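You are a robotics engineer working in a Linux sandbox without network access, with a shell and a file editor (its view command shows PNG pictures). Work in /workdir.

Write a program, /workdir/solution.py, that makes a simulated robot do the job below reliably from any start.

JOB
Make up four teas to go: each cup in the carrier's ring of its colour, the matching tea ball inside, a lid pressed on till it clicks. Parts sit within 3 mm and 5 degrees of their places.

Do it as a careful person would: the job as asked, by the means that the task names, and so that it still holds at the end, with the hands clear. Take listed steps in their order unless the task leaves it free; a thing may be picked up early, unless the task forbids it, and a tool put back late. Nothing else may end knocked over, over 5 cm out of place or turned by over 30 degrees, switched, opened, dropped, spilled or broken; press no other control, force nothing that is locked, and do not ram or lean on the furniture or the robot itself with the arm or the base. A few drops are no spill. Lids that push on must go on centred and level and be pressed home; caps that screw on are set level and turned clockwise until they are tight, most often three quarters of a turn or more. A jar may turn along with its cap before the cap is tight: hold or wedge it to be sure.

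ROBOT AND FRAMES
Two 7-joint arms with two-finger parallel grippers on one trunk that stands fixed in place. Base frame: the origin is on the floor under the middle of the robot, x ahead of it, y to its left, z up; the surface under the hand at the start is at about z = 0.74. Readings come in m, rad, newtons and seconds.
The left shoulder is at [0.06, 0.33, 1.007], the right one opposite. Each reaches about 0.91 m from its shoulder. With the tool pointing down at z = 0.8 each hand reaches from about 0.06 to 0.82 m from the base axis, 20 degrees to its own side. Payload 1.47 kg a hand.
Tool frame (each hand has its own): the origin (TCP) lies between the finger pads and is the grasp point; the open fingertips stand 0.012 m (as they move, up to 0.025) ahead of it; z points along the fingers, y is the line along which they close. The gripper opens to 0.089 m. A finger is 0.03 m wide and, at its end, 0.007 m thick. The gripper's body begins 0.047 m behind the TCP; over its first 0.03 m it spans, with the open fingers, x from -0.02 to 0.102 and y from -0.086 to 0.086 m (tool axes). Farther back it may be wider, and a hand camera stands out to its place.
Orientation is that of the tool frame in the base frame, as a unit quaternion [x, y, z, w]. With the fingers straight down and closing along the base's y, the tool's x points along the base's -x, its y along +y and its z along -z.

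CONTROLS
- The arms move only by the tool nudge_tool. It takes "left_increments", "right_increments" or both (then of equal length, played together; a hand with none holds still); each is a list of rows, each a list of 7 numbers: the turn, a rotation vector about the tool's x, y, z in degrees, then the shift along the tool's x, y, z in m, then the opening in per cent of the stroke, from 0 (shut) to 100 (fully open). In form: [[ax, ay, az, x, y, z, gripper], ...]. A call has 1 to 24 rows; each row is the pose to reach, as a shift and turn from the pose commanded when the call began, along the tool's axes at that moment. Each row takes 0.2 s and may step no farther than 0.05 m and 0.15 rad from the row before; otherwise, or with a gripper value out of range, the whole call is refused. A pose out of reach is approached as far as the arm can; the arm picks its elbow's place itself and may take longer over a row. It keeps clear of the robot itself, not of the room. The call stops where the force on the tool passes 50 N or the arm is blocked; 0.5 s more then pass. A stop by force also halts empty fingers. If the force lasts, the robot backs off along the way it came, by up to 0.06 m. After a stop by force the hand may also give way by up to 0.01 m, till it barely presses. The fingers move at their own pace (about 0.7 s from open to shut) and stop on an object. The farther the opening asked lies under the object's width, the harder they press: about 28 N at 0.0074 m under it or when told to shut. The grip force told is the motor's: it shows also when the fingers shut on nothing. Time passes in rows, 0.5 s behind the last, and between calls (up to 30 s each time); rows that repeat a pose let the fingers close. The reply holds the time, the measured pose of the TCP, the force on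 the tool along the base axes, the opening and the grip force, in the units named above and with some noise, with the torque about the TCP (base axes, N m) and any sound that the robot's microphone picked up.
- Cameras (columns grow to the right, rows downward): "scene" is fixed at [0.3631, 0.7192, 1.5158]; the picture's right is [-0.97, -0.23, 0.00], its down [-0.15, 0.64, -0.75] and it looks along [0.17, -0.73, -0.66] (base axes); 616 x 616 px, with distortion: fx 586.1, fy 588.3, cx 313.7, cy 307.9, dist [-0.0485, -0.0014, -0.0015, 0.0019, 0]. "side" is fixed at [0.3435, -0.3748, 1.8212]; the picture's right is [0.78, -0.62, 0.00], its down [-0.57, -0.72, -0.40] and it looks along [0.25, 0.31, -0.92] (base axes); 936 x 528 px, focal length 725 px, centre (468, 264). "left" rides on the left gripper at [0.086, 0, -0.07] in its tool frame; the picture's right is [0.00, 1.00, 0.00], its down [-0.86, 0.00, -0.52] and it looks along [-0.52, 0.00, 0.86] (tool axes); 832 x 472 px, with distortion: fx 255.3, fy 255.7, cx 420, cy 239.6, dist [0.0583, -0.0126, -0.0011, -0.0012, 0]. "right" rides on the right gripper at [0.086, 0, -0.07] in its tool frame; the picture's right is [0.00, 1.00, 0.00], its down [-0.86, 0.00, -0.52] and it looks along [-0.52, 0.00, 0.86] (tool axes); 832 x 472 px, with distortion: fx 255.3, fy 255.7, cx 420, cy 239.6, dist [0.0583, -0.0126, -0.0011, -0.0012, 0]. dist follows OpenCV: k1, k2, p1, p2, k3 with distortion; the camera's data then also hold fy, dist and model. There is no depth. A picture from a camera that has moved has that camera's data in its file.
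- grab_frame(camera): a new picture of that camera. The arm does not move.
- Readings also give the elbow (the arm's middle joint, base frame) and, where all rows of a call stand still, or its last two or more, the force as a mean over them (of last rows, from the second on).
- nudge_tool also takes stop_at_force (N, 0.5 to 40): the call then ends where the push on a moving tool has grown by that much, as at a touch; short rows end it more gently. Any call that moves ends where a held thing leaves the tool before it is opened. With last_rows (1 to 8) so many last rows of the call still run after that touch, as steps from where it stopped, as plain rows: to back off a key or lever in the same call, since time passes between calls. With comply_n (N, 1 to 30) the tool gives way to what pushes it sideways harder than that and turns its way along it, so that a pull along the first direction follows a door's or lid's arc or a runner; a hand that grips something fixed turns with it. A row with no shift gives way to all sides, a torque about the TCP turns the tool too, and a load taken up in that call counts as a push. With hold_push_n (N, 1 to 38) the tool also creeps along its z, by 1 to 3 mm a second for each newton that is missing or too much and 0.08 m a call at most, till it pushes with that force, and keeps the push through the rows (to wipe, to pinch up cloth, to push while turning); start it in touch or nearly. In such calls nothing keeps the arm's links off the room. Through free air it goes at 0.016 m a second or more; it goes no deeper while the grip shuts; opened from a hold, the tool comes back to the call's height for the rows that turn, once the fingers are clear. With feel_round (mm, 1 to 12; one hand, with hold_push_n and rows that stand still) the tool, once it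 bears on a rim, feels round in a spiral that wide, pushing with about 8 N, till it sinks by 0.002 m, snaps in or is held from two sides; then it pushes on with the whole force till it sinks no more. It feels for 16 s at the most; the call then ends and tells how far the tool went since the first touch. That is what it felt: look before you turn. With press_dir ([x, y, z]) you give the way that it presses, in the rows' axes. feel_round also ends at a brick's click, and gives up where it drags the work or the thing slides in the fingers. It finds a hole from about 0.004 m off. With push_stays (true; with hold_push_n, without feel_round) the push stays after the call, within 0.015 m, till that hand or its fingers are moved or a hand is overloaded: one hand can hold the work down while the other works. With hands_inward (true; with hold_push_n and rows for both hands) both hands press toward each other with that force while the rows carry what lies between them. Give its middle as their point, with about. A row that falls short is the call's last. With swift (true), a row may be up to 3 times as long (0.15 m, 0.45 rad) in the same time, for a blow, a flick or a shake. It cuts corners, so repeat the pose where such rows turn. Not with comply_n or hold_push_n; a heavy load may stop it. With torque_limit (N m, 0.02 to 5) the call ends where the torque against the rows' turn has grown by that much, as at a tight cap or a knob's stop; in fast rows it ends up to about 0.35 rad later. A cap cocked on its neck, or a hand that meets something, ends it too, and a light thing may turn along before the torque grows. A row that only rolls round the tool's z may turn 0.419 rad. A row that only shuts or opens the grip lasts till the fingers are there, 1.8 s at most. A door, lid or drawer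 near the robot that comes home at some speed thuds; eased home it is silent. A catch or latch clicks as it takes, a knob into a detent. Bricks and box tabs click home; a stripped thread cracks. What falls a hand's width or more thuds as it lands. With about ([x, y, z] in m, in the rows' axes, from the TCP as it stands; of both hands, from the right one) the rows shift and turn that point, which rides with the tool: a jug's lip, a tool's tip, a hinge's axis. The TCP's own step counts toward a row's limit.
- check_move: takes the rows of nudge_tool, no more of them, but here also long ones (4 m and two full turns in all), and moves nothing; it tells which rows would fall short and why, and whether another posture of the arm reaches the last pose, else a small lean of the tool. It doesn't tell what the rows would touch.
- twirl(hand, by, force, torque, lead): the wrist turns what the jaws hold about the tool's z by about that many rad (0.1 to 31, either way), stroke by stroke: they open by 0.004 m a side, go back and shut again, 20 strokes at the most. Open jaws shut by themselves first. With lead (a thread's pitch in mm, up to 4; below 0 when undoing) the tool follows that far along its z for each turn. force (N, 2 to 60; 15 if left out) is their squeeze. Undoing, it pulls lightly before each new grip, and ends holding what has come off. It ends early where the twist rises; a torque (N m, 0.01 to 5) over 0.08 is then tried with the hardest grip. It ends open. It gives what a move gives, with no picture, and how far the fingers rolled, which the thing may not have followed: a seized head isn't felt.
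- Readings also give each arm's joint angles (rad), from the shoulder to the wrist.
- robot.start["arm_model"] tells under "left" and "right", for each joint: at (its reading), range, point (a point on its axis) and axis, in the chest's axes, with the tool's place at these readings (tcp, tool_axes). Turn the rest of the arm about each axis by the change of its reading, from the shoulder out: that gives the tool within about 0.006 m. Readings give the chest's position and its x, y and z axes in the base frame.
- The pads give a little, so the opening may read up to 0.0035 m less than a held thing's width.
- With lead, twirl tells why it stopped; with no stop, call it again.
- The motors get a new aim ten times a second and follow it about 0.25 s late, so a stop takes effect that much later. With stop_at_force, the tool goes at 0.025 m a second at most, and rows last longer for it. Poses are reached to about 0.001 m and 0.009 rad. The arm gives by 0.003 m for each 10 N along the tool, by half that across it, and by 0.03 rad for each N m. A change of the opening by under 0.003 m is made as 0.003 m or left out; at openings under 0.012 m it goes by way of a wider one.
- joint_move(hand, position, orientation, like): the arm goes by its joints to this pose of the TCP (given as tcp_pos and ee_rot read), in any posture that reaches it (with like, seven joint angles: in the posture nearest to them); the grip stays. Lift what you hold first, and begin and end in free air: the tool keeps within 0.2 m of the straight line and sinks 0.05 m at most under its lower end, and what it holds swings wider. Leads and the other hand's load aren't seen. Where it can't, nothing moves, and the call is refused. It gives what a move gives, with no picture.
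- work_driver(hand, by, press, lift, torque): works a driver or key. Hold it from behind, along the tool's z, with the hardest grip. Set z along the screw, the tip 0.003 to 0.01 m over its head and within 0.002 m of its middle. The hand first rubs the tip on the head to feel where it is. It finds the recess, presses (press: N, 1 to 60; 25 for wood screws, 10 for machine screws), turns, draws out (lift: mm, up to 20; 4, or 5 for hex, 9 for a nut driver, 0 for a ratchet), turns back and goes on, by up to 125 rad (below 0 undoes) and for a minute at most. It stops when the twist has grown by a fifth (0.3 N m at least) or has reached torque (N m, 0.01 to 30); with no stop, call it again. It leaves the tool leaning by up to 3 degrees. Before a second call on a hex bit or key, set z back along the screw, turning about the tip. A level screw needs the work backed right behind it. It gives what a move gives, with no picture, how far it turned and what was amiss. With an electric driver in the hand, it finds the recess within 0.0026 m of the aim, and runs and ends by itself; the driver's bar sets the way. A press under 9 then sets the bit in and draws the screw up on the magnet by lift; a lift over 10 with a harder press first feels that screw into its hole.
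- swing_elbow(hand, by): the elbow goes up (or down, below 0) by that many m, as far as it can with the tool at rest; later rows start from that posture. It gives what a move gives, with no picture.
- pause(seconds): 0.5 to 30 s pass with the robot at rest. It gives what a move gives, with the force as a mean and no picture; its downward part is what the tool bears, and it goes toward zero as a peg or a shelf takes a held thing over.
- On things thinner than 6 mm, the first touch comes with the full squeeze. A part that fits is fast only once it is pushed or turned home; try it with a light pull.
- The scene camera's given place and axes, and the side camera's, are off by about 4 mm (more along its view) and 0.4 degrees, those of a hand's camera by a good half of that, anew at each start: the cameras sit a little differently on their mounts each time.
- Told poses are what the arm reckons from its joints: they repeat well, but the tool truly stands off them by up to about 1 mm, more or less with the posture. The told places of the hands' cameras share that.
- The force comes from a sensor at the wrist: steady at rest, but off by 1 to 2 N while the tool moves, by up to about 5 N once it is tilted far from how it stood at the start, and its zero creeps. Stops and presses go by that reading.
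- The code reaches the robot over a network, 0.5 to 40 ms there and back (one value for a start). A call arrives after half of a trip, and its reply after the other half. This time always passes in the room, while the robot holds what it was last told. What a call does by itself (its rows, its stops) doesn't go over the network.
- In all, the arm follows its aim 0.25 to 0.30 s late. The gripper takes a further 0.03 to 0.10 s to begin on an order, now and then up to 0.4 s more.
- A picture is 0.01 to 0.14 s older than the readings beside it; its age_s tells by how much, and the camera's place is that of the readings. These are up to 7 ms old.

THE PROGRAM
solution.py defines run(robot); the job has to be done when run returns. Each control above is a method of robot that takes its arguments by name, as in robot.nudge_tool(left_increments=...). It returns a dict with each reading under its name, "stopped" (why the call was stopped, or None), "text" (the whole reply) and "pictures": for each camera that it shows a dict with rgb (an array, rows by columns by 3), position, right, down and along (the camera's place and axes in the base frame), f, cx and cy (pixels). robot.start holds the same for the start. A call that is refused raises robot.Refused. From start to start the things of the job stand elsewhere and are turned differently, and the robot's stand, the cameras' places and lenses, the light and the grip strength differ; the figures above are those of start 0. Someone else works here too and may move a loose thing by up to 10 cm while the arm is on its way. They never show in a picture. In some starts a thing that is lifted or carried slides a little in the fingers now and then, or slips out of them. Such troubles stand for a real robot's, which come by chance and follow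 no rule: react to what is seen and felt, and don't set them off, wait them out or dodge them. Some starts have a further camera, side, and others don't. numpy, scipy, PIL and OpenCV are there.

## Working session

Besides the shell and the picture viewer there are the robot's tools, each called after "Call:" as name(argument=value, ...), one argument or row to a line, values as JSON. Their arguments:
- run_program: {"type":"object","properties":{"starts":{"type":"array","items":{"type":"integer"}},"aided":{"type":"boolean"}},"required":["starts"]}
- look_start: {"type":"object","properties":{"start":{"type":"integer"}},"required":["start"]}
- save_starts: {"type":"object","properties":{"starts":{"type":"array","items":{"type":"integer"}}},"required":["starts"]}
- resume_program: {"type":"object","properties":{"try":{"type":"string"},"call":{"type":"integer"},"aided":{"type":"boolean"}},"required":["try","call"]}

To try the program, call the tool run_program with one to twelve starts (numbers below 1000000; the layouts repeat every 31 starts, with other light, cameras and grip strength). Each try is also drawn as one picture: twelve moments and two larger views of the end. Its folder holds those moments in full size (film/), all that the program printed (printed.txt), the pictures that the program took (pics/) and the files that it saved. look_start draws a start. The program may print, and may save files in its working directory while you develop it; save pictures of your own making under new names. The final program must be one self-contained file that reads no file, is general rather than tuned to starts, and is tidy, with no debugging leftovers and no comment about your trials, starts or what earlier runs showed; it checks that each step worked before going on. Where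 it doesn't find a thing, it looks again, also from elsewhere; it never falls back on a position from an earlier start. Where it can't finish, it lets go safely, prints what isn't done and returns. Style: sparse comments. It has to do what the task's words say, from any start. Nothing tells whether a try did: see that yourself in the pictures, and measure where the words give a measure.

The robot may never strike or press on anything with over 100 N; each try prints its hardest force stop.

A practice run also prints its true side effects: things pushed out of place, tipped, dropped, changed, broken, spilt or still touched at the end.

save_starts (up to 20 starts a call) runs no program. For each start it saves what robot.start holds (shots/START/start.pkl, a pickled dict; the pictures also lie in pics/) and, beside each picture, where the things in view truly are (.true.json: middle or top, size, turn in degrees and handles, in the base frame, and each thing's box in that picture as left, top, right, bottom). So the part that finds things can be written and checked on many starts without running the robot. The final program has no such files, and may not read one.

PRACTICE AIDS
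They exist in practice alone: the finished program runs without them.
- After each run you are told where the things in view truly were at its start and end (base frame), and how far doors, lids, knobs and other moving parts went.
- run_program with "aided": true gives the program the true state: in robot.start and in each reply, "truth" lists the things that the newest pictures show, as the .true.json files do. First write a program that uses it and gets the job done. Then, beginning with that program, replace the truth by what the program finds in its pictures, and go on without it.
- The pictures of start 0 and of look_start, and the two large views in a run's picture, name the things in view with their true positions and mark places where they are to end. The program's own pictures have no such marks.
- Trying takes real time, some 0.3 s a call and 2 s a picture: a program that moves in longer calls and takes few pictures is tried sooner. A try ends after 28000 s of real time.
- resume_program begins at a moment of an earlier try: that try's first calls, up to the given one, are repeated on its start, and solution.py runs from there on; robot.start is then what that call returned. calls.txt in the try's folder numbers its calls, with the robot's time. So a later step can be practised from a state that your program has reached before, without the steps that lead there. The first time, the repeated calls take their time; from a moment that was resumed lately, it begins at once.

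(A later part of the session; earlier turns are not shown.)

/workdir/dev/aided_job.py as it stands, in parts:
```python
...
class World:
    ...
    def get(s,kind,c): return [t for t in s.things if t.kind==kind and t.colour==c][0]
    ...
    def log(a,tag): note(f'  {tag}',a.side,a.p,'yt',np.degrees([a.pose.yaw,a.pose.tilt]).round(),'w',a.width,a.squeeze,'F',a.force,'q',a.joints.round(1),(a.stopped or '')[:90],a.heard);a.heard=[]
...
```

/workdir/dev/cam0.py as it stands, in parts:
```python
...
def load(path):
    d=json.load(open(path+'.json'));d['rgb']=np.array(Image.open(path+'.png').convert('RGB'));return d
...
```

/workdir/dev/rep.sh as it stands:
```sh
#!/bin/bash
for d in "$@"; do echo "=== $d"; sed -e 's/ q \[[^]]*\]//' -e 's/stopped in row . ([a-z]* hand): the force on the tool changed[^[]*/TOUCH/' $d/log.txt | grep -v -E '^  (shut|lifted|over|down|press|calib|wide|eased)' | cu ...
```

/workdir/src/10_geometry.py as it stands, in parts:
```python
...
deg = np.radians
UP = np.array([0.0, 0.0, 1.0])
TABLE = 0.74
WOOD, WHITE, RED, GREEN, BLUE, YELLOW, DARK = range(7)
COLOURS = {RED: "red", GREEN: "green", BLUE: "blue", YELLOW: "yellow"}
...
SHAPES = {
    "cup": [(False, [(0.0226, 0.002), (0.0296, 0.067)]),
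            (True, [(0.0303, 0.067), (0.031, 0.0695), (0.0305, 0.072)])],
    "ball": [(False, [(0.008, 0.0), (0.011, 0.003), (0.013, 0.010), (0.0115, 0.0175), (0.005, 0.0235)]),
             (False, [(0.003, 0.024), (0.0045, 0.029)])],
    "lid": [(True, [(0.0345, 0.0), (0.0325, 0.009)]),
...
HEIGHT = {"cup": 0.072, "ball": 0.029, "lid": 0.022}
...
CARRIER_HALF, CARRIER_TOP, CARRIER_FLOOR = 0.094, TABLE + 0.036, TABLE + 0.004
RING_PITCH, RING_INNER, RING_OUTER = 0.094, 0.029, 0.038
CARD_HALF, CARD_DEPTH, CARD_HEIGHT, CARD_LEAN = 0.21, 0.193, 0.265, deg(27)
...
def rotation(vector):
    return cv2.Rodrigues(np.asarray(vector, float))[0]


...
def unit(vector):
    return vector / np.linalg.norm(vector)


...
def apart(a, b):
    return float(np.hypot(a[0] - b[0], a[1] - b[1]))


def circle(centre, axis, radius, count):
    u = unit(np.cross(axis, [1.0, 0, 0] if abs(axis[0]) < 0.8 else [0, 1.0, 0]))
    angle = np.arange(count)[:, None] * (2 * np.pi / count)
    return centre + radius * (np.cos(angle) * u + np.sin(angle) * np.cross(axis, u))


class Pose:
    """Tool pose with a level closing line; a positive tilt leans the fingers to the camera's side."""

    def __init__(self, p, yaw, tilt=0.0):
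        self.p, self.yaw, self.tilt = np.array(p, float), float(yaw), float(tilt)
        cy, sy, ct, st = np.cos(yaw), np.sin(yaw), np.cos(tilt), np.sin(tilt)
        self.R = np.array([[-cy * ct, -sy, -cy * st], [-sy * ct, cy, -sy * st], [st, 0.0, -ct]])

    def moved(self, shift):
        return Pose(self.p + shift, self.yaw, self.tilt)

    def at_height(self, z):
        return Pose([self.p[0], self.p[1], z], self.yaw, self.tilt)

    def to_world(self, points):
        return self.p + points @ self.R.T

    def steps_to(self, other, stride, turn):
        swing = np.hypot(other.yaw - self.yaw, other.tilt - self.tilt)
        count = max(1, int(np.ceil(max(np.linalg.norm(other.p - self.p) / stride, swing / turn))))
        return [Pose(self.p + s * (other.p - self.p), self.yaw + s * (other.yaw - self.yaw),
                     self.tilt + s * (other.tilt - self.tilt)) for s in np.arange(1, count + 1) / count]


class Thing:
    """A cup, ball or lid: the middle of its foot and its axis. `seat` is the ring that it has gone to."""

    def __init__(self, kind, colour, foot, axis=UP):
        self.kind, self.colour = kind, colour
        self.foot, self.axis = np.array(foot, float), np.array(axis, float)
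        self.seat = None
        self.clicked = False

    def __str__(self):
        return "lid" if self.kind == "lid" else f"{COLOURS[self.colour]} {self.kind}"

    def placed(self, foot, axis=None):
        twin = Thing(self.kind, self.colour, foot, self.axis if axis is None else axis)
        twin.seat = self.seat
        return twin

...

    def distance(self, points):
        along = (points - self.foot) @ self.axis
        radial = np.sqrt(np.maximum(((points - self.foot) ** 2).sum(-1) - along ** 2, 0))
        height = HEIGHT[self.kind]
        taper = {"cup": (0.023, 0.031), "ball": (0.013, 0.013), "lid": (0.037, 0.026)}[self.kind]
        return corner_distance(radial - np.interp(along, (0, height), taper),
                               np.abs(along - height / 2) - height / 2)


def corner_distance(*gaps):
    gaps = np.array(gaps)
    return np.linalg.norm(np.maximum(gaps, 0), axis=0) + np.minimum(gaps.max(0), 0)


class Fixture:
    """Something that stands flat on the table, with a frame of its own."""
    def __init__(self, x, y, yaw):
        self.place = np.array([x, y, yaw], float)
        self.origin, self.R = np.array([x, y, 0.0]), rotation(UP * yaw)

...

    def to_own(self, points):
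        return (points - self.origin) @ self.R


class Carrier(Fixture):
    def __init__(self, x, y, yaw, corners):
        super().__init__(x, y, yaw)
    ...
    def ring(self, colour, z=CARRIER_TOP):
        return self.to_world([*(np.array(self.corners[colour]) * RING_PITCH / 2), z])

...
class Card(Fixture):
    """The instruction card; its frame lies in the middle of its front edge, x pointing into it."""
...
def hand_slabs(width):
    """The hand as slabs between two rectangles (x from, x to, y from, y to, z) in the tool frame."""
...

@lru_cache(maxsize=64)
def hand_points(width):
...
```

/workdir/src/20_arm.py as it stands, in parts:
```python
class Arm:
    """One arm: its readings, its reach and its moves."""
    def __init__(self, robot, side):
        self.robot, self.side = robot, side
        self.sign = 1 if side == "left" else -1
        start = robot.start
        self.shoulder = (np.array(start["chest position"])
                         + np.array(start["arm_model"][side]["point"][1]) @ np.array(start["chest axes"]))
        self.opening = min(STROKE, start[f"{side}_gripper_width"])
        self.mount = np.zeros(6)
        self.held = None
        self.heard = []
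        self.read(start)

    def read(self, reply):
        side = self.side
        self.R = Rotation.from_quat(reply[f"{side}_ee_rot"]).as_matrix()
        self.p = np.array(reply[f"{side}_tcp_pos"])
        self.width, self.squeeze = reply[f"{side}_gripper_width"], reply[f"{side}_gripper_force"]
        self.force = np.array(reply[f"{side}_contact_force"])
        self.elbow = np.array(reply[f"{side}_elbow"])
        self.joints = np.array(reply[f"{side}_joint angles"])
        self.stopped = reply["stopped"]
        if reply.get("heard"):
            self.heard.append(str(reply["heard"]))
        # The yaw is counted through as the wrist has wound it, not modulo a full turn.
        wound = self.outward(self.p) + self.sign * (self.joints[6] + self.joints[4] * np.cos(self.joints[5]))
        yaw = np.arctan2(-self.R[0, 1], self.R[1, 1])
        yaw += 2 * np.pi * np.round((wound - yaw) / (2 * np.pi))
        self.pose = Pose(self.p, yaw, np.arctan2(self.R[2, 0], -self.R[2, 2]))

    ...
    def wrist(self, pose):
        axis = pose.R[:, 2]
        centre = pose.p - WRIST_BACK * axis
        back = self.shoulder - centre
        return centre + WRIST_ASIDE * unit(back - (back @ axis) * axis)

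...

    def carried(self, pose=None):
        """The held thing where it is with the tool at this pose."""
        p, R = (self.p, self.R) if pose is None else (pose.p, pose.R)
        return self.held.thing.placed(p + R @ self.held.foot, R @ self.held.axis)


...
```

Call:
run_program(
  starts=[37,32,33,35,36,38,39,40],
  aided=true,
)

```text
start 37: the program ran to its end; ended at 347 s after 234 calls; force stops 0; side effects: none; picture: runs/012_start37/film.png
truly, at the start (base frame, m): red cup middle [0.609, -0.176, 0.776], turned 59.0 degrees; red tea ball middle [0.529, 0.076, 0.754], turned 90.0 degrees; yellow cup middle [0.741, 0.385, 0.776], turned -124.0 degrees; yellow tea ball middle [0.568, 0.023, 0.754], turned -125.0 degrees; green cup middle [0.733, -0.142, 0.776], turned -160.0 degrees; green tea ball middle [0.542, 0.121, 0.754], turned 91.0 degrees; blue cup middle [0.75, 0.508, 0.776], turned -66.0 degrees; blue tea ball middle [0.81, -0.356, 0.754], turned 11.0 degrees; cup lid middle [0.627, 0.271, 0.751], turned -16.0 degrees; cup lid middle [0.661, -0.292, 0.751], turned 9.0 degrees; cup lid middle [0.822, 0.27, 0.751], turned -52.0 degrees; cup lid middle [0.884, -0.261, 0.751], turned 101.0 degrees
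truly, at the end (base frame, m): red cup middle [0.751, 0.097, 0.78], turned 60.0 degrees; red tea ball middle [0.751, 0.097, 0.763], turned 160.0 degrees; yellow cup middle [0.753, 0.002, 0.78], turned -167.0 degrees; yellow tea ball middle [0.752, 0.003, 0.763], turned -125.0 degrees; green cup middle [0.657, 0.097, 0.78], turned -157.0 degrees; green tea ball middle [0.658, 0.096, 0.763], turned 93.0 degrees; blue cup middle [0.656, 0.002, 0.78], turned -128.0 degrees; blue tea ball middle [0.656, 0.001, 0.763], turned 12.0 degrees; cup lid middle [0.657, 0.097, 0.821], turned -17.0 degrees; cup lid middle [0.656, 0.002, 0.821], turned 20.0 degrees; cup lid middle [0.751, 0.097, 0.821], turned -54.0 degrees; cup lid middle [0.753, 0.002, 0.821], turned 110.0 degrees

start 32: the program ran to its end; ended at 341 s after 226 calls; force stops 0; side effects: none; picture: runs/012_start32/film.png
truly, at the start (base frame, m): red cup middle [0.406, -0.098, 0.776], turned 79.0 degrees; red tea ball middle [0.644, 0.164, 0.754], turned -23.0 degrees; yellow cup middle [0.741, 0.271, 0.776], turned 56.0 degrees; yellow tea ball middle [0.772, -0.244, 0.754], turned 59.0 degrees; green cup middle [0.512, -0.282, 0.776], turned -4.0 degrees; green tea ball middle [0.802, 0.045, 0.754], turned -40.0 degrees; blue cup middle [0.446, 0.023, 0.776], turned 164.0 degrees; blue tea ball middle [0.7, -0.341, 0.754], turned 75.0 degrees; cup lid middle [0.757, 0.172, 0.751], turned -96.0 degrees; cup lid middle [0.623, -0.431, 0.751], turned -119.0 degrees; cup lid middle [0.485, 0.198, 0.751], turned 56.0 degrees; cup lid middle [0.822, -0.092, 0.751], turned -76.0 degrees; cup carrier middle [0.655, 0.0, 0.758], turned -90.0 degrees
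truly, at the end (base frame, m): red cup middle [0.703, 0.048, 0.78], turned 91.0 degrees; red tea ball middle [0.704, 0.047, 0.763], turned -31.0 degrees; yellow cup middle [0.704, -0.045, 0.78], turned 23.0 degrees; yellow tea ball middle [0.704, -0.046, 0.763], turned 66.0 degrees; green cup middle [0.61, 0.048, 0.78], turned 9.0 degrees; green tea ball middle [0.609, 0.048, 0.763], turned -44.0 degrees; blue cup middle [0.61, -0.047, 0.78], turned 164.0 degrees; blue tea ball middle [0.611, -0.048, 0.763], turned 88.0 degrees; cup lid middle [0.703, 0.048, 0.821], turned -91.0 degrees; cup lid middle [0.61, -0.047, 0.821], turned -112.0 degrees; cup lid middle [0.61, 0.048, 0.821], turned 61.0 degrees; cup lid middle [0.704, -0.045, 0.821], turned -80.0 degrees

start 33: the program ran to its end; ended at 327 s after 228 calls; force stops 0; side effects: none; picture: runs/012_start33/film.png
truly, at the start (base frame, m): red cup middle [0.448, -0.05, 0.776], turned -131.0 degrees; red tea ball middle [0.386, 0.212, 0.754], turned -83.0 degrees; yellow cup middle [0.613, 0.5, 0.776], turned -170.0 degrees; yellow tea ball middle [0.58, -0.116, 0.754], turned 143.0 degrees; green cup middle [0.68, -0.282, 0.776], turned 82.0 degrees; green tea ball middle [0.414, 0.423, 0.754], turned -96.0 degrees; blue cup middle [0.665, 0.304, 0.776], turned -77.0 degrees; blue tea ball middle [0.562, -0.178, 0.754], turned -6.0 degrees; cup lid middle [0.529, 0.603, 0.751], turned 61.0 degrees; cup lid middle [0.441, 0.091, 0.751], turned -157.0 degrees; cup lid middle [0.872, 0.465, 0.751], turned -147.0 degrees; cup lid middle [0.748, -0.056, 0.751], turned 114.0 degrees; cup carrier middle [0.655, 0.15, 0.758], turned -90.0 degrees
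truly, at the end (base frame, m): red cup middle [0.702, 0.197, 0.78], turned -127.0 degrees; red tea ball middle [0.703, 0.196, 0.763], turned -75.0 degrees; yellow cup middle [0.702, 0.102, 0.78], turned 138.0 degrees; yellow tea ball middle [0.703, 0.102, 0.763], turned 149.0 degrees; green cup middle [0.607, 0.198, 0.78], turned 117.0 degrees; green tea ball middle [0.608, 0.198, 0.763], turned -108.0 degrees; blue cup middle [0.608, 0.103, 0.78], turned -113.0 degrees; blue tea ball middle [0.608, 0.103, 0.763], turned 1.0 degrees; cup lid middle [0.608, 0.103, 0.821], turned 38.0 degrees; cup lid middle [0.702, 0.102, 0.821], turned -159.0 degrees; cup lid middle [0.607, 0.198, 0.821], turned -154.0 degrees; cup lid middle [0.702, 0.197, 0.821], turned 114.0 degrees; cup carrier middle [0.655, 0.15, 0.758], turned -90.0 degrees

start 35: the program ran to its end; ended at 309 s after 216 calls; force stops 0; side effects: none; picture: runs/012_start35/film.png
truly, at the start (base frame, m): red cup middle [0.341, 0.078, 0.776], turned 154.0 degrees; red tea ball middle [0.761, 0.307, 0.754], turned 143.0 degrees; yellow cup middle [0.441, 0.333, 0.776], turned 91.0 degrees; yellow tea ball middle [0.586, 0.0, 0.754], turned -179.0 degrees; green cup middle [0.295, -0.074, 0.776], turned -72.0 degrees; green tea ball middle [0.581, 0.286, 0.754], turned -168.0 degrees; blue cup middle [0.656, 0.562, 0.776], turned -11.0 degrees; blue tea ball middle [0.764, 0.005, 0.754], turned 93.0 degrees; cup lid middle [0.538, 0.446, 0.751], turned 73.0 degrees; cup lid middle [0.617, -0.103, 0.751], turned -94.0 degrees; cup lid middle [0.688, 0.43, 0.751], turned 14.0 degrees; cup lid middle [0.75, -0.147, 0.751], turned -98.0 degrees; cup carrier middle [0.605,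 0.15, 0.758], turned -90.0 degrees
truly, at the end (base frame, m): red cup middle [0.652, 0.196, 0.78], turned 168.0 degrees; red tea ball middle [0.653, 0.198, 0.763], turned 148.0 degrees; yellow cup middle [0.653, 0.102, 0.78], turned 44.0 degrees; yellow tea ball middle [0.653, 0.102, 0.763], turned 177.0 degrees; green cup middle [0.559, 0.198, 0.78], turned -59.0 degrees; green tea ball middle [0.56, 0.198, 0.763], turned -151.0 degrees; blue cup middle [0.558, 0.103, 0.78], turned -72.0 degrees; blue tea ball middle [0.558, 0.106, 0.763], turned 96.0 degrees; cup lid middle [0.559, 0.198, 0.821], turned 61.0 degrees; cup lid middle [0.653, 0.102, 0.821], turned -92.0 degrees; cup lid middle [0.652, 0.196, 0.821], turned 8.0 degrees; cup lid middle [0.558, 0.103, 0.821], turned -102.0 degrees; cup carrier middle [0.606, 0.15, 0.758], turned -90.0 degrees

start 36: the program ran to its end; ended at 342 s after 222 calls; force stops 0; side effects: none; picture: runs/012_start36/film.png
truly, at the start (base frame, m): red cup middle [0.698, 0.169, 0.776], turned -68.0 degrees; red tea ball middle [0.582, 0.15, 0.754], turned -107.0 degrees; yellow cup middle [0.372, 0.359, 0.776], turned 124.0 degrees; yellow tea ball middle [0.731, -0.227, 0.754], turned 33.0 degrees; green cup middle [0.744, -0.152, 0.776], turned 107.0 degrees; green tea ball middle [0.532, 0.151, 0.754], turned 39.0 degrees; blue cup middle [0.556, 0.298, 0.776], turned -52.0 degrees; blue tea ball middle [0.694, -0.38, 0.754], turned -160.0 degrees; cup lid middle [0.717, 0.316, 0.751], turned -60.0 degrees; cup lid middle [0.623, -0.269, 0.751], turned 97.0 degrees; cup lid middle [0.482, 0.455, 0.751], turned 56.0 degrees; cup lid middle [0.627, -0.463, 0.751], turned 126.0 degrees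; cup carrier middle [0.605, 0.0, 0.758], turned -90.0 degrees
truly, at the end (base frame, m): red cup middle [0.652, 0.047, 0.78], turned -64.0 degrees; red tea ball middle [0.653, 0.048, 0.763], turned -114.0 degrees; yellow cup middle [0.654, -0.047, 0.78], turned 71.0 degrees; yellow tea ball middle [0.654, -0.046, 0.763], turned 35.0 degrees; green cup middle [0.558, 0.047, 0.78], turned 114.0 degrees; green tea ball middle [0.56, 0.047, 0.763], turned 31.0 degrees; blue cup middle [0.557, -0.047, 0.78], turned -86.0 degrees; blue tea ball middle [0.558, -0.047, 0.763], turned -156.0 degrees; cup lid middle [0.652, 0.047, 0.821], turned -70.0 degrees; cup lid middle [0.654, -0.047, 0.821], turned 101.0 degrees; cup lid middle [0.558, 0.047, 0.821], turned 41.0 degrees; cup lid middle [0.557, -0.047, 0.821], turned 138.0 degrees

start 38: the program ran to its end; ended at 336 s after 223 calls; force stops 0; side effects: none; picture: runs/012_start38/film.png
truly, at the start (base frame, m): red cup middle [0.395, -0.216, 0.776], turned 169.0 degrees; red tea ball middle [0.535, 0.292, 0.754], turned 92.0 degrees; yellow cup middle [0.618, 0.447, 0.776], turned -131.0 degrees; yellow tea ball middle [0.46, -0.342, 0.754], turned 54.0 degrees; green cup middle [0.623, -0.079, 0.776], turned 18.0 degrees; green tea ball middle [0.757, 0.311, 0.754], turned -11.0 degrees; blue cup middle [0.441, 0.118, 0.776], turned 140.0 degrees; blue tea ball middle [0.649, -0.164, 0.754], turned -141.0 degrees; cup lid middle [0.45, 0.265, 0.751], turned -135.0 degrees; cup lid middle [0.556, -0.211, 0.751], turned 106.0 degrees; cup lid middle [0.655, 0.282, 0.751], turned -17.0 degrees; cup lid middle [0.452, -0.126, 0.751], turned 180.0 degrees; cup carrier middle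 [0.605, 0.1, 0.758], turned -90.0 degrees
truly, at the end (base frame, m): red cup middle [0.652, 0.147, 0.78], turned -174.0 degrees; red tea ball middle [0.652, 0.146, 0.763], turned 96.0 degrees; yellow cup middle [0.653, 0.053, 0.78], turned 177.0 degrees; yellow tea ball middle [0.653, 0.053, 0.763], turned 75.0 degrees; green cup middle [0.558, 0.146, 0.78], turned 23.0 degrees; green tea ball middle [0.559, 0.147, 0.763], turned -31.0 degrees; blue cup middle [0.559, 0.053, 0.78], turned 128.0 degrees; blue tea ball middle [0.559, 0.052, 0.763], turned -135.0 degrees; cup lid middle [0.558, 0.146, 0.821], turned -131.0 degrees; cup lid middle [0.559, 0.053, 0.821], turned 116.0 degrees; cup lid middle [0.652, 0.147, 0.821], turned -14.0 degrees; cup lid middle [0.653, 0.053, 0.821], turned -172.0 degrees

start 39: the program ran to its end; ended at 333 s after 224 calls; force stops 0; side effects: none; picture: runs/012_start39/film.png
truly, at the start (base frame, m): red cup middle [0.435, 0.054, 0.776], turned 114.0 degrees; red tea ball middle [0.448, 0.448, 0.754], turned 73.0 degrees; yellow cup middle [0.553, 0.203, 0.776], turned 22.0 degrees; yellow tea ball middle [0.425, -0.025, 0.754], turned 94.0 degrees; green cup middle [0.658, -0.191, 0.776], turned 94.0 degrees; green tea ball middle [0.789, 0.299, 0.754], turned 109.0 degrees; blue cup middle [0.402, 0.181, 0.776], turned -62.0 degrees; blue tea ball middle [0.632, -0.376, 0.754], turned -17.0 degrees; cup lid middle [0.636, 0.352, 0.751], turned 118.0 degrees; cup lid middle [0.462, -0.154, 0.751], turned 96.0 degrees; cup lid middle [0.677, 0.182, 0.751], turned 22.0 degrees; cup lid middle [0.423, -0.368, 0.751], turned -24.0 degrees; cup carrier middle [0.605, 0.0, 0.758], turned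 -90.0 degrees
truly, at the end (base frame, m): red cup middle [0.653, 0.046, 0.78], turned 110.0 degrees; red tea ball middle [0.654, 0.045, 0.763], turned 62.0 degrees; yellow cup middle [0.651, -0.048, 0.78], turned -11.0 degrees; yellow tea ball middle [0.651, -0.048, 0.763], turned 95.0 degrees; green cup middle [0.558, 0.047, 0.78], turned 104.0 degrees; green tea ball middle [0.559, 0.046, 0.763], turned 97.0 degrees; blue cup middle [0.557, -0.048, 0.78], turned -75.0 degrees; blue tea ball middle [0.557, -0.049, 0.763], turned -14.0 degrees; cup lid middle [0.558, 0.047, 0.821], turned 117.0 degrees; cup lid middle [0.651, -0.048, 0.821], turned 97.0 degrees; cup lid middle [0.653, 0.046, 0.821], turned 24.0 degrees; cup lid middle [0.557, -0.048, 0.821], turned -18.0 degrees

start 40: the program ran to its end; ended at 331 s after 224 calls; force stops 0; side effects: none; picture: runs/012_start40/film.png
truly, at the start (base frame, m): red cup middle [0.457, -0.308, 0.776], turned 70.0 degrees; red tea ball middle [0.468, 0.178, 0.754], turned -145.0 degrees; yellow cup middle [0.394, 0.035, 0.776], turned 153.0 degrees; yellow tea ball middle [0.343, -0.041, 0.754], turned 84.0 degrees; green cup middle [0.732, -0.112, 0.776], turned -73.0 degrees; green tea ball middle [0.551, 0.258, 0.754], turned -128.0 degrees; blue cup middle [0.569, 0.339, 0.776], turned -167.0 degrees; blue tea ball middle [0.598, -0.172, 0.754], turned 104.0 degrees; cup lid middle [0.642, 0.463, 0.751], turned 172.0 degrees; cup lid middle [0.701, -0.246, 0.751], turned -62.0 degrees; cup lid middle [0.352, 0.225, 0.751], turned 173.0 degrees; cup lid middle [0.431, -0.109, 0.751], turned -113.0 degrees; cup carrier middle [0.605, 0.05, 0.758], turned -90.0 degrees
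truly, at the end (base frame, m): red cup middle [0.653, 0.097, 0.78], turned 102.0 degrees; yellow cup middle [0.653, 0.004, 0.78], turned 152.0 degrees; yellow tea ball middle [0.653, 0.004, 0.763], turned 84.0 degrees; green cup middle [0.557, 0.096, 0.78], turned -66.0 degrees; green tea ball middle [0.557, 0.096, 0.763], turned -130.0 degrees; blue cup middle [0.558, 0.002, 0.78], turned 144.0 degrees; blue tea ball middle [0.559, 0.002, 0.763], turned 107.0 degrees; cup lid middle [0.558, 0.002, 0.821], turned 156.0 degrees; cup lid middle [0.653, 0.004, 0.821], turned -55.0 degrees; cup lid middle [0.557, 0.096, 0.821], turned 167.0 degrees; cup lid middle [0.653, 0.097, 0.821], turned -99.0 degrees
```

```bash
cd /workdir
dev/rep.sh runs/012_start* | grep -E '===|differs|MOVED|TROUBLE|STOP|OFF |TWIST|REPOST|BUMP|NOGRIP|\] plan|NO '; for d in runs/012_start*; do grep -E "press.*snap" $d/log.txt | awk '{printf "%s ",$2}'; echo -n '| '; done; grep -h eased runs/012_start37/log.txt | cut -c1-120
```

```text
=== runs/012_start32
  TWISTED left [0.4404 0.4604 0.9913] yt [199.   0.] w 0.0764 0.0 F [-0.2 -0.2 -0.2]  []
  REPOSTURED left [0.4402 0.4599 0.99  ] yt [199.  -0.] w 0.0764 0.0 F [ 0.  -0.1 -0.3]  []
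=== runs/012_start33
     truth differs: yellow cup [0.702 0.103 0.788] [-0. -2. -0.] tilt 1 [0.788, 0.861] over
lid green left boss 32 2.44 [0.72 0.45 0.74] plan s 0.5
=== runs/012_start35
     truth differs: yellow cup [0.441 0.333 0.74 ] [ 4. 79.  0.] tilt 0 [0.74, 0.812] hover
  MOVED left [0.4405 0.3331 0.8519] yt [180.   0.] w 0.0795 0.0 F [-0.3 -0.1  0. ]  []
=== runs/012_start36
     truth differs: yellow ball [ 0.653 -0.047  0.829] [-0. -0.  1.] tilt 3 [0.828, 0.859] over
     truth differs: yellow ball [ 0.653 -0.047  0.749] [ 0.  0. -0.] tilt 0 [0.749, 0.778] after
=== runs/012_start37
     truth differs: blue cup [0.658 0.003 0.789] [-1. -3.  2.] tilt 4 [0.788, 0.865] over
     truth differs: blue cup [0.658 0.003 0.744] [-3. -1.  0.] tilt 0 [0.744, 0.816] after
     truth differs: yellow cup [0.751 0.003 0.744] [ 2. -1.  0.] tilt 0 [0.744, 0.816] after
lid yellow right boss 32 3.25 [ 0.72 -0.18  0.74] plan s 0.6
=== runs/012_start38
  TWISTED left [0.4389 0.4603 0.9899] yt [199.   0.] w 0.0765 0.1 F [ 0.  -0.5  0.1]  []
  REPOSTURED left [0.4398 0.4606 0.9899] yt [199.  -0.] w 0.0765 0.1 F [-0.1 -0.5 -0.1]  []
     truth differs: blue cup [0.558 0.053 0.787] [2. 2. 2.] tilt 5 [0.786, 0.864] over
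     truth differs: blue cup [0.558 0.053 0.744] [0. 1. 0.] tilt 0 [0.744, 0.816] after
     truth differs: yellow ball [0.652 0.053 0.828] [-2.  1.  2.] tilt 1 [0.829, 0.858] over
=== runs/012_start39
     truth differs: green cup [0.557 0.046 0.789] [ 2. -2.  0.] tilt 1 [0.788, 0.861] over
     truth differs: red ball [0.652 0.047 0.749] [ 1. -2. -0.] tilt 0 [0.749, 0.778] after
=== runs/012_start40
  OFF right [ 0.4433 -0.461   0.9922] yt [161.  -0.] w 0.0619 0.1 F [ 0.4  0.1 -0.2]  []
22 22 22 22 | 22 22 22 18 | 22 18 22 22 | 22 22 22 22 | 22 26 18 22 | 22 22 22 22 | 22 22 18 22 | 22 22 22 22 |   eased left [0.7499 0.0982 0.8477] yt [173.  18.] w 0.0476 27.7 F [ 1.  -0.2  6.7] q [ 0.4  0.8 -0.   1.3 -0.1  0.7  0.
  eased right [0.7523 0.0023 0.8478] yt [199.  19.] w 0.048 28.0 F [-0.1  0.9 10. ] q [ 0.5  1.  -0.   1.  -0.   0.8  0.
  eased left [0.6578 0.0969 0.8448] yt [174.   1.] w 0.0476 27.9 F [1.  0.1 4.2] q [ 0.4  0.7 -0.   1.4  0.   1.   0.3] 
  eased right [0.6565 0.0012 0.8442] yt [194.   1.] w 0.048 28.2 F [0.6 0.7 6.3] q [ 0.5  0.9 -0.   1.1  0.   1.2  0.3] 
```

```bash
cd /workdir
python3 - <<'E'
p='src/10_geometry.py';s=open(p).read()
a=s.index('class Pose:');b=s.index('def corner_distance')
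s=s[:a]+'''class Pose:
    """Tool pose. A positive tilt leans the fingers to the camera's side; with no roll they close along a level line."""

    def __init__(self, p, yaw, tilt=0.0, roll=0.0):
        self.p, self.angles = np.array(p, float), np.array([yaw, tilt, roll], float)
        self.yaw, self.tilt, self.roll = self.angles
        (cy, ct, cr), (sy, st, sr) = np.cos(self.angles), np.sin(self.angles)
        self.R = (np.array([[-cy, -sy, 0], [-sy, cy, 0], [0, 0, -1]])
                  @ np.array([[1, 0, 0], [0, cr, -sr], [0, sr, cr]]) @ np.array([[ct, 0, st], [0, 1, 0], [-st, 0, ct]]))

    def moved(self, shift):
        return Pose(self.p + shift, *self.angles)

    def at_height(self, z):
        return self.moved((z - self.p[2]) * UP)

    def to_world(self, points):
        return self.p + np.asarray(points) @ self.R.T

    def steps_to(self, other, stride, turn):
        shift, swing = other.p - self.p, other.angles - self.angles
        count = max(1, int(np.ceil(max(np.linalg.norm(shift) / stride, np.linalg.norm(swing) / turn))))
        return [Pose(self.p + s * shift, *(self.angles + s * swing)) for s in np.arange(1, count + 1) / count]


Body = namedtuple("Body", "owner label points")


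class Thing:
    """A cup, ball or lid: the middle of its foot and its axis. `seat` is the ring that it has gone to."""

    def __init__(self, kind, colour, foot, axis=UP, seat=None):
        self.kind, self.colour, self.seat = kind, colour, seat
        self.foot, self.axis = np.array(foot, float), np.array(axis, float)
        self.doubt, self.sightings, self.clicked = 1.0, 0, False

    def __str__(self):
        return "lid" if self.kind == "lid" else f"{COLOURS[self.colour]} {self.kind}"

    def placed(self, foot, axis=None):
        return Thing(self.kind, self.colour, foot, self.axis if axis is None else axis, self.seat)

    def shift(self, motion):
        self.foot, self.axis = motion.apply(self.foot), motion.R @ self.axis

    def at(self, height):
        return self.foot + height * self.axis

    @property
    def middle(self):
        return self.at(HEIGHT[self.kind] / 2)

    @property
    def upright(self):
        return self.axis[2] > np.cos(deg(20))

    def bodies(self, count=48):
        spokes = circle(np.zeros(3), self.axis, 1.0, count)
        return [Body(self, WHITE if white else self.colour, np.vstack([self.at(h) + r * spokes for r, h in profile]))
                for white, profile in SHAPES[self.kind]]

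    def outline(self):
        return np.vstack([body.points for body in self.bodies(12)])

    def distance(self, points):
        along = (points - self.foot) @ self.axis
        radial = np.sqrt(np.maximum(((points - self.foot) ** 2).sum(-1) - along ** 2, 0))
        height = HEIGHT[self.kind]
        taper = {"cup": (0.023, 0.031), "ball": (0.013, 0.013), "lid": (0.037, 0.026)}[self.kind]
        return corner_distance(radial - np.interp(along, (0, height), taper),
                               np.abs(along - height / 2) - height / 2)


class Motion:
    """A small rigid motion: a shift, and a turn about a pivot."""

    def __init__(self, pivot, twist):
        self.pivot, self.twist, self.R = pivot, twist, rotation(twist[3:])

    def apply(self, points):
        return self.pivot + self.twist[:3] + (points - self.pivot) @ self.R.T


'''+s[b:]
s=s.replace('''    def to_own(self, points):
        return (points - self.origin) @ self.R
''','''    def to_own(self, points):
        return (points - self.origin) @ self.R

    def shift(self, motion):
        Fixture.__init__(self, *motion.apply(self.origin)[:2], self.yaw + motion.twist[5])
''')
s=s.replace('''        self.place = np.array([x, y, yaw], float)
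        self.origin, self.R = np.array([x, y, 0.0]), rotation(UP * yaw)''','''        self.origin, self.yaw, self.R = np.array([x, y, 0.0]), yaw, rotation(UP * yaw)''')
s=s.replace('''    def distance(self, points):
        x, y, z = self.to_own(points).T
        return corner_distance(np.abs(x) - CARRIER_HALF''','''    def rings(self):
        return [Body(self, colour, circle(self.ring(colour), UP, RING_OUTER, 48)) for colour in COLOURS]

    def bodies(self):
        side = np.linspace(-CARRIER_HALF, CARRIER_HALF, 5)
        box = self.to_world(list(itertools.product(side, side, (TABLE, CARRIER_TOP - 0.0005))))
        return [Body(self, WOOD, box)] + self.rings()

    def distance(self, points):
        x, y, z = self.to_own(points).T
        return corner_distance(np.abs(x) - CARRIER_HALF''')
s=s.replace('''    def distance(self, points):
        x, y, z = self.to_own(points).T
        front =''','''    def bodies(self):
        across, height = np.meshgrid(np.linspace(-CARD_HALF, CARD_HALF, 29), np.linspace(0, CARD_HEIGHT, 19))
        base = self.to_world([(x, y, TABLE) for x in np.linspace(0, CARD_DEPTH, 9) for y in across[0, ::4]])
        return [Body(self, WHITE, self.sheet(across.ravel(), height.ravel())), Body(self, WHITE, base)]

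    def distance(self, points):
        x, y, z = self.to_own(points).T
        front =''')
open(p,'w').write(s)
p='src/20_arm.py';s=open(p).read()
s=s.replace('''        self.pose = Pose(self.p, yaw, np.arctan2(self.R[2, 0], -self.R[2, 2]))''','''        self.pose = Pose(self.p, yaw, np.arctan2(self.R[2, 0], -self.R[2, 2]), -np.arcsin(self.R[2, 1]))''')
open(p,'w').write(s)
E
cat > src/30_view.py <<'E'


CHROMA = {WOOD: (0, 0), WHITE: (-0.21, 0.19), RED: (0.62, 0.15), GREEN: (-0.6, -0.17),
          BLUE: (-0.55, 0.6), YELLOW: (0.03, -0.62)}
Outline = namedtuple("Outline", "body points corners normals top")
Fit = namedtuple("Fit", "motion seen match doubt")


def colour_labels(image):
    """A label for each pixel, by its hue relative to that of the table's wood."""
    smooth = cv2.GaussianBlur(image, (0, 0), 0.8)
    logs = np.log(smooth + 4)
    chroma = logs[..., [0, 2]] - logs[..., [1]]
    value = smooth.max(-1)
    samples, wood = chroma[::4, ::4][value[::4, ::4] > 45], np.array([0.19, -0.25])
    for spread in (0.22, 0.15, 0.1):
        near = samples[np.linalg.norm(samples - wood, axis=1) < spread]
        if len(near) > 500:
            wood = np.median(near, axis=0)
    hues = (np.array([CHROMA[label] for label in range(DARK)]) + wood).astype(np.float32)
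    labels = (2 * chroma @ hues.T - (hues ** 2).sum(1)).argmax(-1).astype(np.uint8)
    labels[value < np.where(labels <= WHITE, 36, 16)] = DARK
    return labels


class View:
    """A picture from a hand's camera."""

    def __init__(self, picture, arm, other):
        self.image = np.asarray(picture["rgb"], np.float32)
        self.labels = colour_labels(self.image)
        self.size = np.array(self.labels.shape[::-1])
        self.arm, self.tool = arm, arm.R
        left, _, right = np.linalg.svd(np.array([picture[name] for name in ("right", "down", "along")], float))
        self.told = np.array(picture["position"], float), left @ right
        self.focal = np.array([picture["f"], picture.get("fy", picture["f"])], float)
        self.centre = np.array([picture["cx"], picture["cy"]], float)
        self.distortion = np.array(picture.get("dist", np.zeros(5)), float)
        self.field = 1.25 * ((self.size / 2 / self.focal) ** 2).sum()
        self.mounted(arm.mount)
        self.robot = self.outlines(arm.hand_bodies()[:7] + other.hand_bodies() + other.link_bodies())

    def mounted(self, mount):
        self.origin = self.told[0] + self.tool @ mount[:3]
        self.axes = self.told[1] @ rotation(self.tool @ mount[3:]).T

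    def project(self, points):
        """Pixels of points; NaN for those far outside the picture."""
        own = (points - self.origin) @ self.axes.T
        depth = np.maximum(own[..., 2], 1e-6)
        x, y = own[..., 0] / depth, own[..., 1] / depth
        r = x * x + y * y
        r = np.where(r < self.field, r, np.nan)
        k1, k2, p1, p2, k3 = self.distortion
        gain = 1 + r * (k1 + r * (k2 + r * k3))
        return np.stack([x * gain + 2 * p1 * x * y + p2 * (r + 2 * x * x),
                         y * gain + 2 * p2 * x * y + p1 * (r + 2 * y * y)], -1) * self.focal + self.centre

    def on_plane(self, pixel, z):
        flat = cv2.undistortPoints(((np.asarray(pixel, float) - self.centre) / self.focal).reshape(1, 1, 2),
                                   np.eye(3), self.distortion)
        ray = np.append(flat, 1.0) @ self.axes
        return self.origin + ray * (z - self.origin[2]) / min(ray[2], -0.01)

    def inside(self, pixels, margin=0):
        return ((pixels >= margin) & (pixels <= self.size - 1 - margin)).all(-1)

    def labels_at(self, pixels):
        inside = self.inside(pixels)
        column, row = np.moveaxis(np.where(inside[..., None], pixels + 0.5, 0).astype(int), -1, 0)
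        return np.where(inside, self.labels[row, column], DARK)

    def steepness(self, point):
        return np.arctan2(apart(point, self.origin), self.origin[2] - point[2])

    def outlines(self, bodies):
        found = []
        for body in bodies:
            pixels = self.project(body.points)
            valid = np.flatnonzero(np.isfinite(pixels[:, 0]))
            if len(valid) > 3 and self.inside(pixels[valid], -40).any():
                hull = valid[cv2.convexHull(pixels[valid].astype(np.float32), returnPoints=False)[:, 0]]
                sides = np.roll(pixels[hull], -1, 0) - pixels[hull]
                normals = sides[:, ::-1] * [1, -1] / (np.linalg.norm(sides, axis=1, keepdims=True) + 1e-9)
                found.append(Outline(body, body.points[hull], pixels[hull], normals, body.points[:, 2].max()))
        return found

    @staticmethod
    def depth_in(outline, pixels):
        """How many pixels deep these lie within an outline."""
        return ((outline.normals * outline.corners).sum(1) - pixels @ outline.normals.T).min(-1)

    def hidden(self, points, label, blockers):
        """Which points lie behind something else, or in front of something of their own colour."""
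        pixels = self.project(points)
        hidden, alike = ~self.inside(pixels, 4), np.zeros(len(points), bool)
        if not hidden.all():
            low, high = pixels[~hidden].min(0) - 4, pixels[~hidden].max(0) + 4
            for blocker in sorted(blockers, key=lambda outline: outline.top):
                if (blocker.corners.max(0) > low).all() and (blocker.corners.min(0) < high).all():
                    depth = self.depth_in(blocker, pixels)
                    hidden |= (depth > -2.5) & (blocker.top > points[:, 2] + 0.002)
                    alike = alike | (depth > -2.5) if blocker.body.label == label else alike & (depth < 2.5)
        return hidden | alike

    def contour(self, outline, blockers, window=None):
        """Evenly spaced points of an outline that are open to view, their normals, and their share of it."""
        lengths = np.linalg.norm(np.roll(outline.corners, -1, 0) - outline.corners, axis=1)
        ends = np.cumsum(lengths)
        marks = np.linspace(0, ends[-1], int(np.clip(ends[-1] / 2.5, 16, 120)), endpoint=False)
        side = np.searchsorted(ends, marks, side="right")
        share = ((ends[side] - marks) / lengths[side])[:, None]
        points = share * outline.points[side] + (1 - share) * np.roll(outline.points, -1, 0)[side]
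        open_ = ~self.hidden(points, outline.body.label, blockers)
        if window:
            open_ &= self.depth_in(window, self.project(points)) > 2.5
        return points[open_], outline.normals[side][open_], open_.mean()

    def edge_gaps(self, points, normals, label, reach):
        """How many pixels farther out the true edge of a patch of this colour lies; NaN where there is none."""
        pixels = self.project(points)
        steps = np.arange(-reach - 3, reach + 3) + 0.5
        runs = np.cumsum(self.labels_at(pixels[:, None] + steps[:, None] * normals[:, None]) == label, axis=1)
        runs = np.pad(runs, ((0, 0), (1, 0)))
        drop = 2 * runs[:, 3:-3] - runs[:, :-6] - runs[:, 6:]
        offsets = np.arange(-reach, reach + 1)
        best = (drop - 0.9 * np.abs(offsets) / (reach + 1)).argmax(1)
        fine = offsets[best][:, None] + np.arange(-2.5, 2.6, 0.5)
        probes = (pixels[:, None] + fine[..., None] * normals[:, None]).astype(np.float32)
        colours = cv2.remap(self.image, probes[..., 0], probes[..., 1], cv2.INTER_LINEAR)
        slope = np.linalg.norm(colours[:, 2:] - colours[:, :-2], axis=-1)
        weight = np.maximum(slope - 0.6 * slope.max(1, keepdims=True), 0) + 1e-6
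        gaps = (weight * fine[:, 1:-1]).sum(1) / weight.sum(1)
        return np.where(drop[np.arange(len(best)), best] >= 2, gaps, np.nan)

    def trace(self, bodies, blockers, reach, window=None):
        outlines = self.outlines(bodies)
        points, normals, gaps, seen = [np.zeros((0, 3))], [np.zeros((0, 2))], [np.zeros(0)], 0.0
        for outline in outlines:
            others = blockers + [other for other in outlines if other is not outline]
            some, outward, share = self.contour(outline, others, window)
            if len(some):
                points.append(some)
                normals.append(outward)
                gaps.append(self.edge_gaps(some, outward, outline.body.label, reach))
                seen = max(seen, share)
        return np.vstack(points), np.vstack(normals), np.concatenate(gaps), seen

    def fit(self, bodies, pivot, freedoms, blockers, reaches=(9, 5, 2), window=None):
        """Moves bodies onto their edges in the picture. `freedoms` are twists, each as large as is likely."""
        freedoms = np.atleast_2d(freedoms)
        amounts, prior = np.zeros(len(freedoms)), np.eye(len(freedoms))
        for reach in reaches:
            motion = Motion(pivot, amounts @ freedoms)
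            moved = [body._replace(points=motion.apply(body.points)) for body in bodies]
            points, normals, gaps, seen = self.trace(moved, blockers, reach, window)
            found = np.isfinite(gaps)
            if found.sum() < 8:
                return Fit(Motion(pivot, np.zeros(6)), seen if len(gaps) >= 14 else 0.0, 0.0, 1.0)
            points, normals, wanted = points[found], normals[found], gaps[found]
            flows = freedoms[:, None, :3] + np.cross(freedoms[:, None, 3:], points - pivot)
            slopes = (((self.project(points + 0.01 * flows) - self.project(points)) * normals).sum(-1) / 0.01).T
            step, errors = 0, wanted
            for scale in np.geomspace(reach, max(0.6, reach / 4), 5):
                weights = 0.5 / (1 + (errors / scale) ** 2)
                normal = slopes.T * weights @ slopes + prior
                step = np.linalg.solve(normal, slopes.T @ (weights * wanted) - amounts)
                errors = wanted - slopes @ step
            amounts = amounts + step
        spread = freedoms[:, :3].T @ np.linalg.inv(normal) @ freedoms[:, :3]
        near = np.clip(0.0009 * self.focal[0] / np.linalg.norm(pivot - self.origin), 0.9, 2.0)
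        return Fit(Motion(pivot, amounts @ freedoms), seen, (np.abs(errors) < near).sum() / len(gaps),
                   float(np.sqrt(np.linalg.eigvalsh(spread)[-1])))

    def covered(self, outlines, margin=3):
        mask = np.zeros(self.labels.shape, np.uint8)
        for outline in outlines:
            cv2.fillConvexPoly(mask, outline.corners.round().astype(np.int32), 1)
        return cv2.dilate(mask, np.ones((2 * margin + 1,) * 2, np.uint8)) > 0

    def patches(self, label, covered):
        """The middles of the patches of one colour that nothing known accounts for, with their radii."""
        mask = ((self.labels == label) & ~covered).astype(np.uint8)
        mask = cv2.morphologyEx(cv2.morphologyEx(mask, cv2.MORPH_CLOSE, np.ones((3, 3))), cv2.MORPH_OPEN, np.ones((3, 3)))
        depth = cv2.distanceTransform(np.pad(mask, 1), cv2.DIST_L2, 5)[1:-1, 1:-1]
        peaks = (depth >= 3) & (depth >= cv2.dilate(depth, np.ones((15, 15))) - 0.7)
        return [(middle, depth[round(middle[1]), round(middle[0])])
                for middle in cv2.connectedComponentsWithStats(peaks.astype(np.uint8))[3][1:]]
E
python3 - <<'E'
p='/workdir/src/20_arm.py';s=open(p).read()
s=s.replace('''    def carried(self, pose=None):''','''    def hand_bodies(self):
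        return [Body(self, DARK, self.p + points @ self.R.T) for points in slab_points(round(self.width, 3))]

    def link_bodies(self):
        joints = [self.shoulder, self.elbow, self.wrist(self.pose)]
        return [Body(self, DARK, np.vstack([circle(a + s * (b - a), unit(b - a), 0.07, 8) for s in np.linspace(-0.2, 1.2, 8)]))
                for a, b in zip(joints, joints[1:])]

    def carried(self, pose=None):''')
open(p,'w').write(s)
p='/workdir/src/10_geometry.py';s=open(p).read()
a=s.index('@lru_cache(maxsize=64)')
s=s[:a]+'''@lru_cache(maxsize=128)
def slab_points(width):
    """Points all over each slab of the hand."""
    slabs = []
    for near, far in np.array(hand_slabs(width)):
        gap = 0.011 if near[4] > -0.04 else 0.02 if near[4] > -0.14 else 0.035
        points = []
        for s in np.linspace(0, 1, int(np.linalg.norm(far - near) / gap) + 2):
            x0, x1, y0, y1, z = near + s * (far - near)
            xs, ys = np.linspace(x0, x1, int((x1 - x0) / gap) + 2), np.linspace(y0, y1, int((y1 - y0) / gap) + 2)
            points += [(x, y, z) for x in xs for y in ys if s == 0 or x in (x0, x1) or y in (y0, y1)]
        slabs.append(np.array(points))
    return slabs


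@lru_cache(maxsize=128)
def hand_points(width):
    return np.vstack(slab_points(width))
'''
open(p,'w').write(s)
E
cat > dev/data.py <<'E'
import json,glob,sys,os,pickle,numpy as np,cv2
from PIL import Image
exec(''.join(open(f).read() for f in sorted(glob.glob('/workdir/src/*.py'))),globals())
NAME={v:k for k,v in COLOURS.items()}
START=pickle.load(open('/workdir/shots/0/start.pkl','rb'))
class FakeRobot: start=START
def setarm(a,p,R,w):
    a.p=np.array(p);a.R=np.array(R);a.width=w
    a.pose=Pose(a.p,np.arctan2(-a.R[0,1],a.R[1,1]),np.arctan2(a.R[2,0],-a.R[2,2]),-np.arcsin(a.R[2,1]))
    a.elbow=a.shoulder+[0,0,0.3]
def fake_arms():
    A={s:Arm(FakeRobot,s) for s in ('left','right')}
    for a in A.values(): park(a)
    return A
def park(a):
    p=np.array([0.44,a.sign*0.46,0.99]);setarm(a,p,Pose(p,a.outward(p)).R,0.08)
def picture(f):
    d=json.load(open(f[:-4]+'.json'));d['rgb']=np.array(Image.open(f).convert('RGB'));return d
def looks(run):
    L=[json.loads(l) for l in open(run+'/looks.jsonl')]
    F=[f for f in sorted(glob.glob(run+'/pics/*.png')) if '/000_' not in f and 'scene' not in f]
    assert len(F)==len(L),(len(F),len(L))
    for l,f in zip(L,F): l['file']=f
    return L
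def view_of(l,A):
    a=A[l['side']];o=[b for b in A.values() if b is not a][0];park(o);setarm(a,l['p'],l['R'],l['width'])
    return View(picture(l['file']),a,o)
def truth_of(T):
    things=[];car=card=None
    for t in T:
        n=t['name'].split();c=np.array(t['centre'])
        if 'carrier' in n: car=Carrier(c[0],c[1],deg(t['yaw']+90),{RED:(1,1),YELLOW:(1,-1),GREEN:(-1,1),BLUE:(-1,-1)})
        elif 'leaflet' in n: card=Card(c[0]-0.0965,c[1],deg(t['yaw']+90))
        elif n[-1] in HEIGHT:
            x=Thing(n[-1],NAME.get(n[0],WHITE),c-UP*HEIGHT[n[-1]]/2);x.tilt=t['tilt']
            if t['tilt']==0:x.foot[2]=t['foot_top_z'][0]
            things.append(x)
    return things,car,card
PAL=np.array([(90,60,30),(255,255,255),(255,0,0),(0,200,0),(0,80,255),(255,230,0),(0,0,0)],np.uint8)
def draw(v,outs,im=None,col=(255,0,255),k=1):
    if im is None: im=cv2.resize(v.image.astype(np.uint8),None,fx=k,fy=k,interpolation=cv2.INTER_CUBIC)
    for o in outs: cv2.polylines(im,[(((o.corners+.5)*k-.5)*16).astype(np.int32)],True,col,1,cv2.LINE_AA,4)
    return im
def sheet(ims,cols,path):
    H=max(i.shape[0] for i in ims);W=max(i.shape[1] for i in ims)
    S=np.zeros((H*((len(ims)+cols-1)//cols),W*cols,3),np.uint8)
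    for k,i in enumerate(ims):S[k//cols*H:k//cols*H+i.shape[0],k%cols*W:k%cols*W+i.shape[1]]=i
    Image.fromarray(S).save(path)
E
cat > tmp/t1.py <<'E'
import sys;sys.path.insert(0,'dev')
from data import *
import time
A=fake_arms();L=looks('runs/012_start37');print([ (i,l['tag']) for i,l in enumerate(L)][:16])
ims=[]
for i in (2,12,29,48):
    t=time.time();v=view_of(L[i],A);print(time.time()-t,np.abs(v.arm.pose.R-v.arm.R).max())
    th,car,card=truth_of(L[i]['truth'])
    im=draw(v,v.robot,col=(0,255,255));draw(v,v.outlines([b for x in th+[car,card] if x for b in x.bodies()]),im)
    ims+=[im,PAL[v.labels]]
sheet(ims,2,'tmp/a.png')
E
python3 tmp/t1.py
```

```text
[(0, 'park'), (1, 'park'), (2, 'wide'), (3, 'calib'), (4, 'calib'), (5, 'calib'), (6, 'wide'), (7, 'calib'), (8, 'calib'), (9, 'calib'), (10, 'hover'), (11, 'round'), (12, 'over'), (13, 'after'), (14, 'hover'), (15, 'round')]
0.07141757011413574 2.220446049250313e-16
0.04802989959716797 2.220446049250313e-16
0.04670000076293945 1.6653345369377348e-16
0.04317140579223633 2.220446049250313e-16
```

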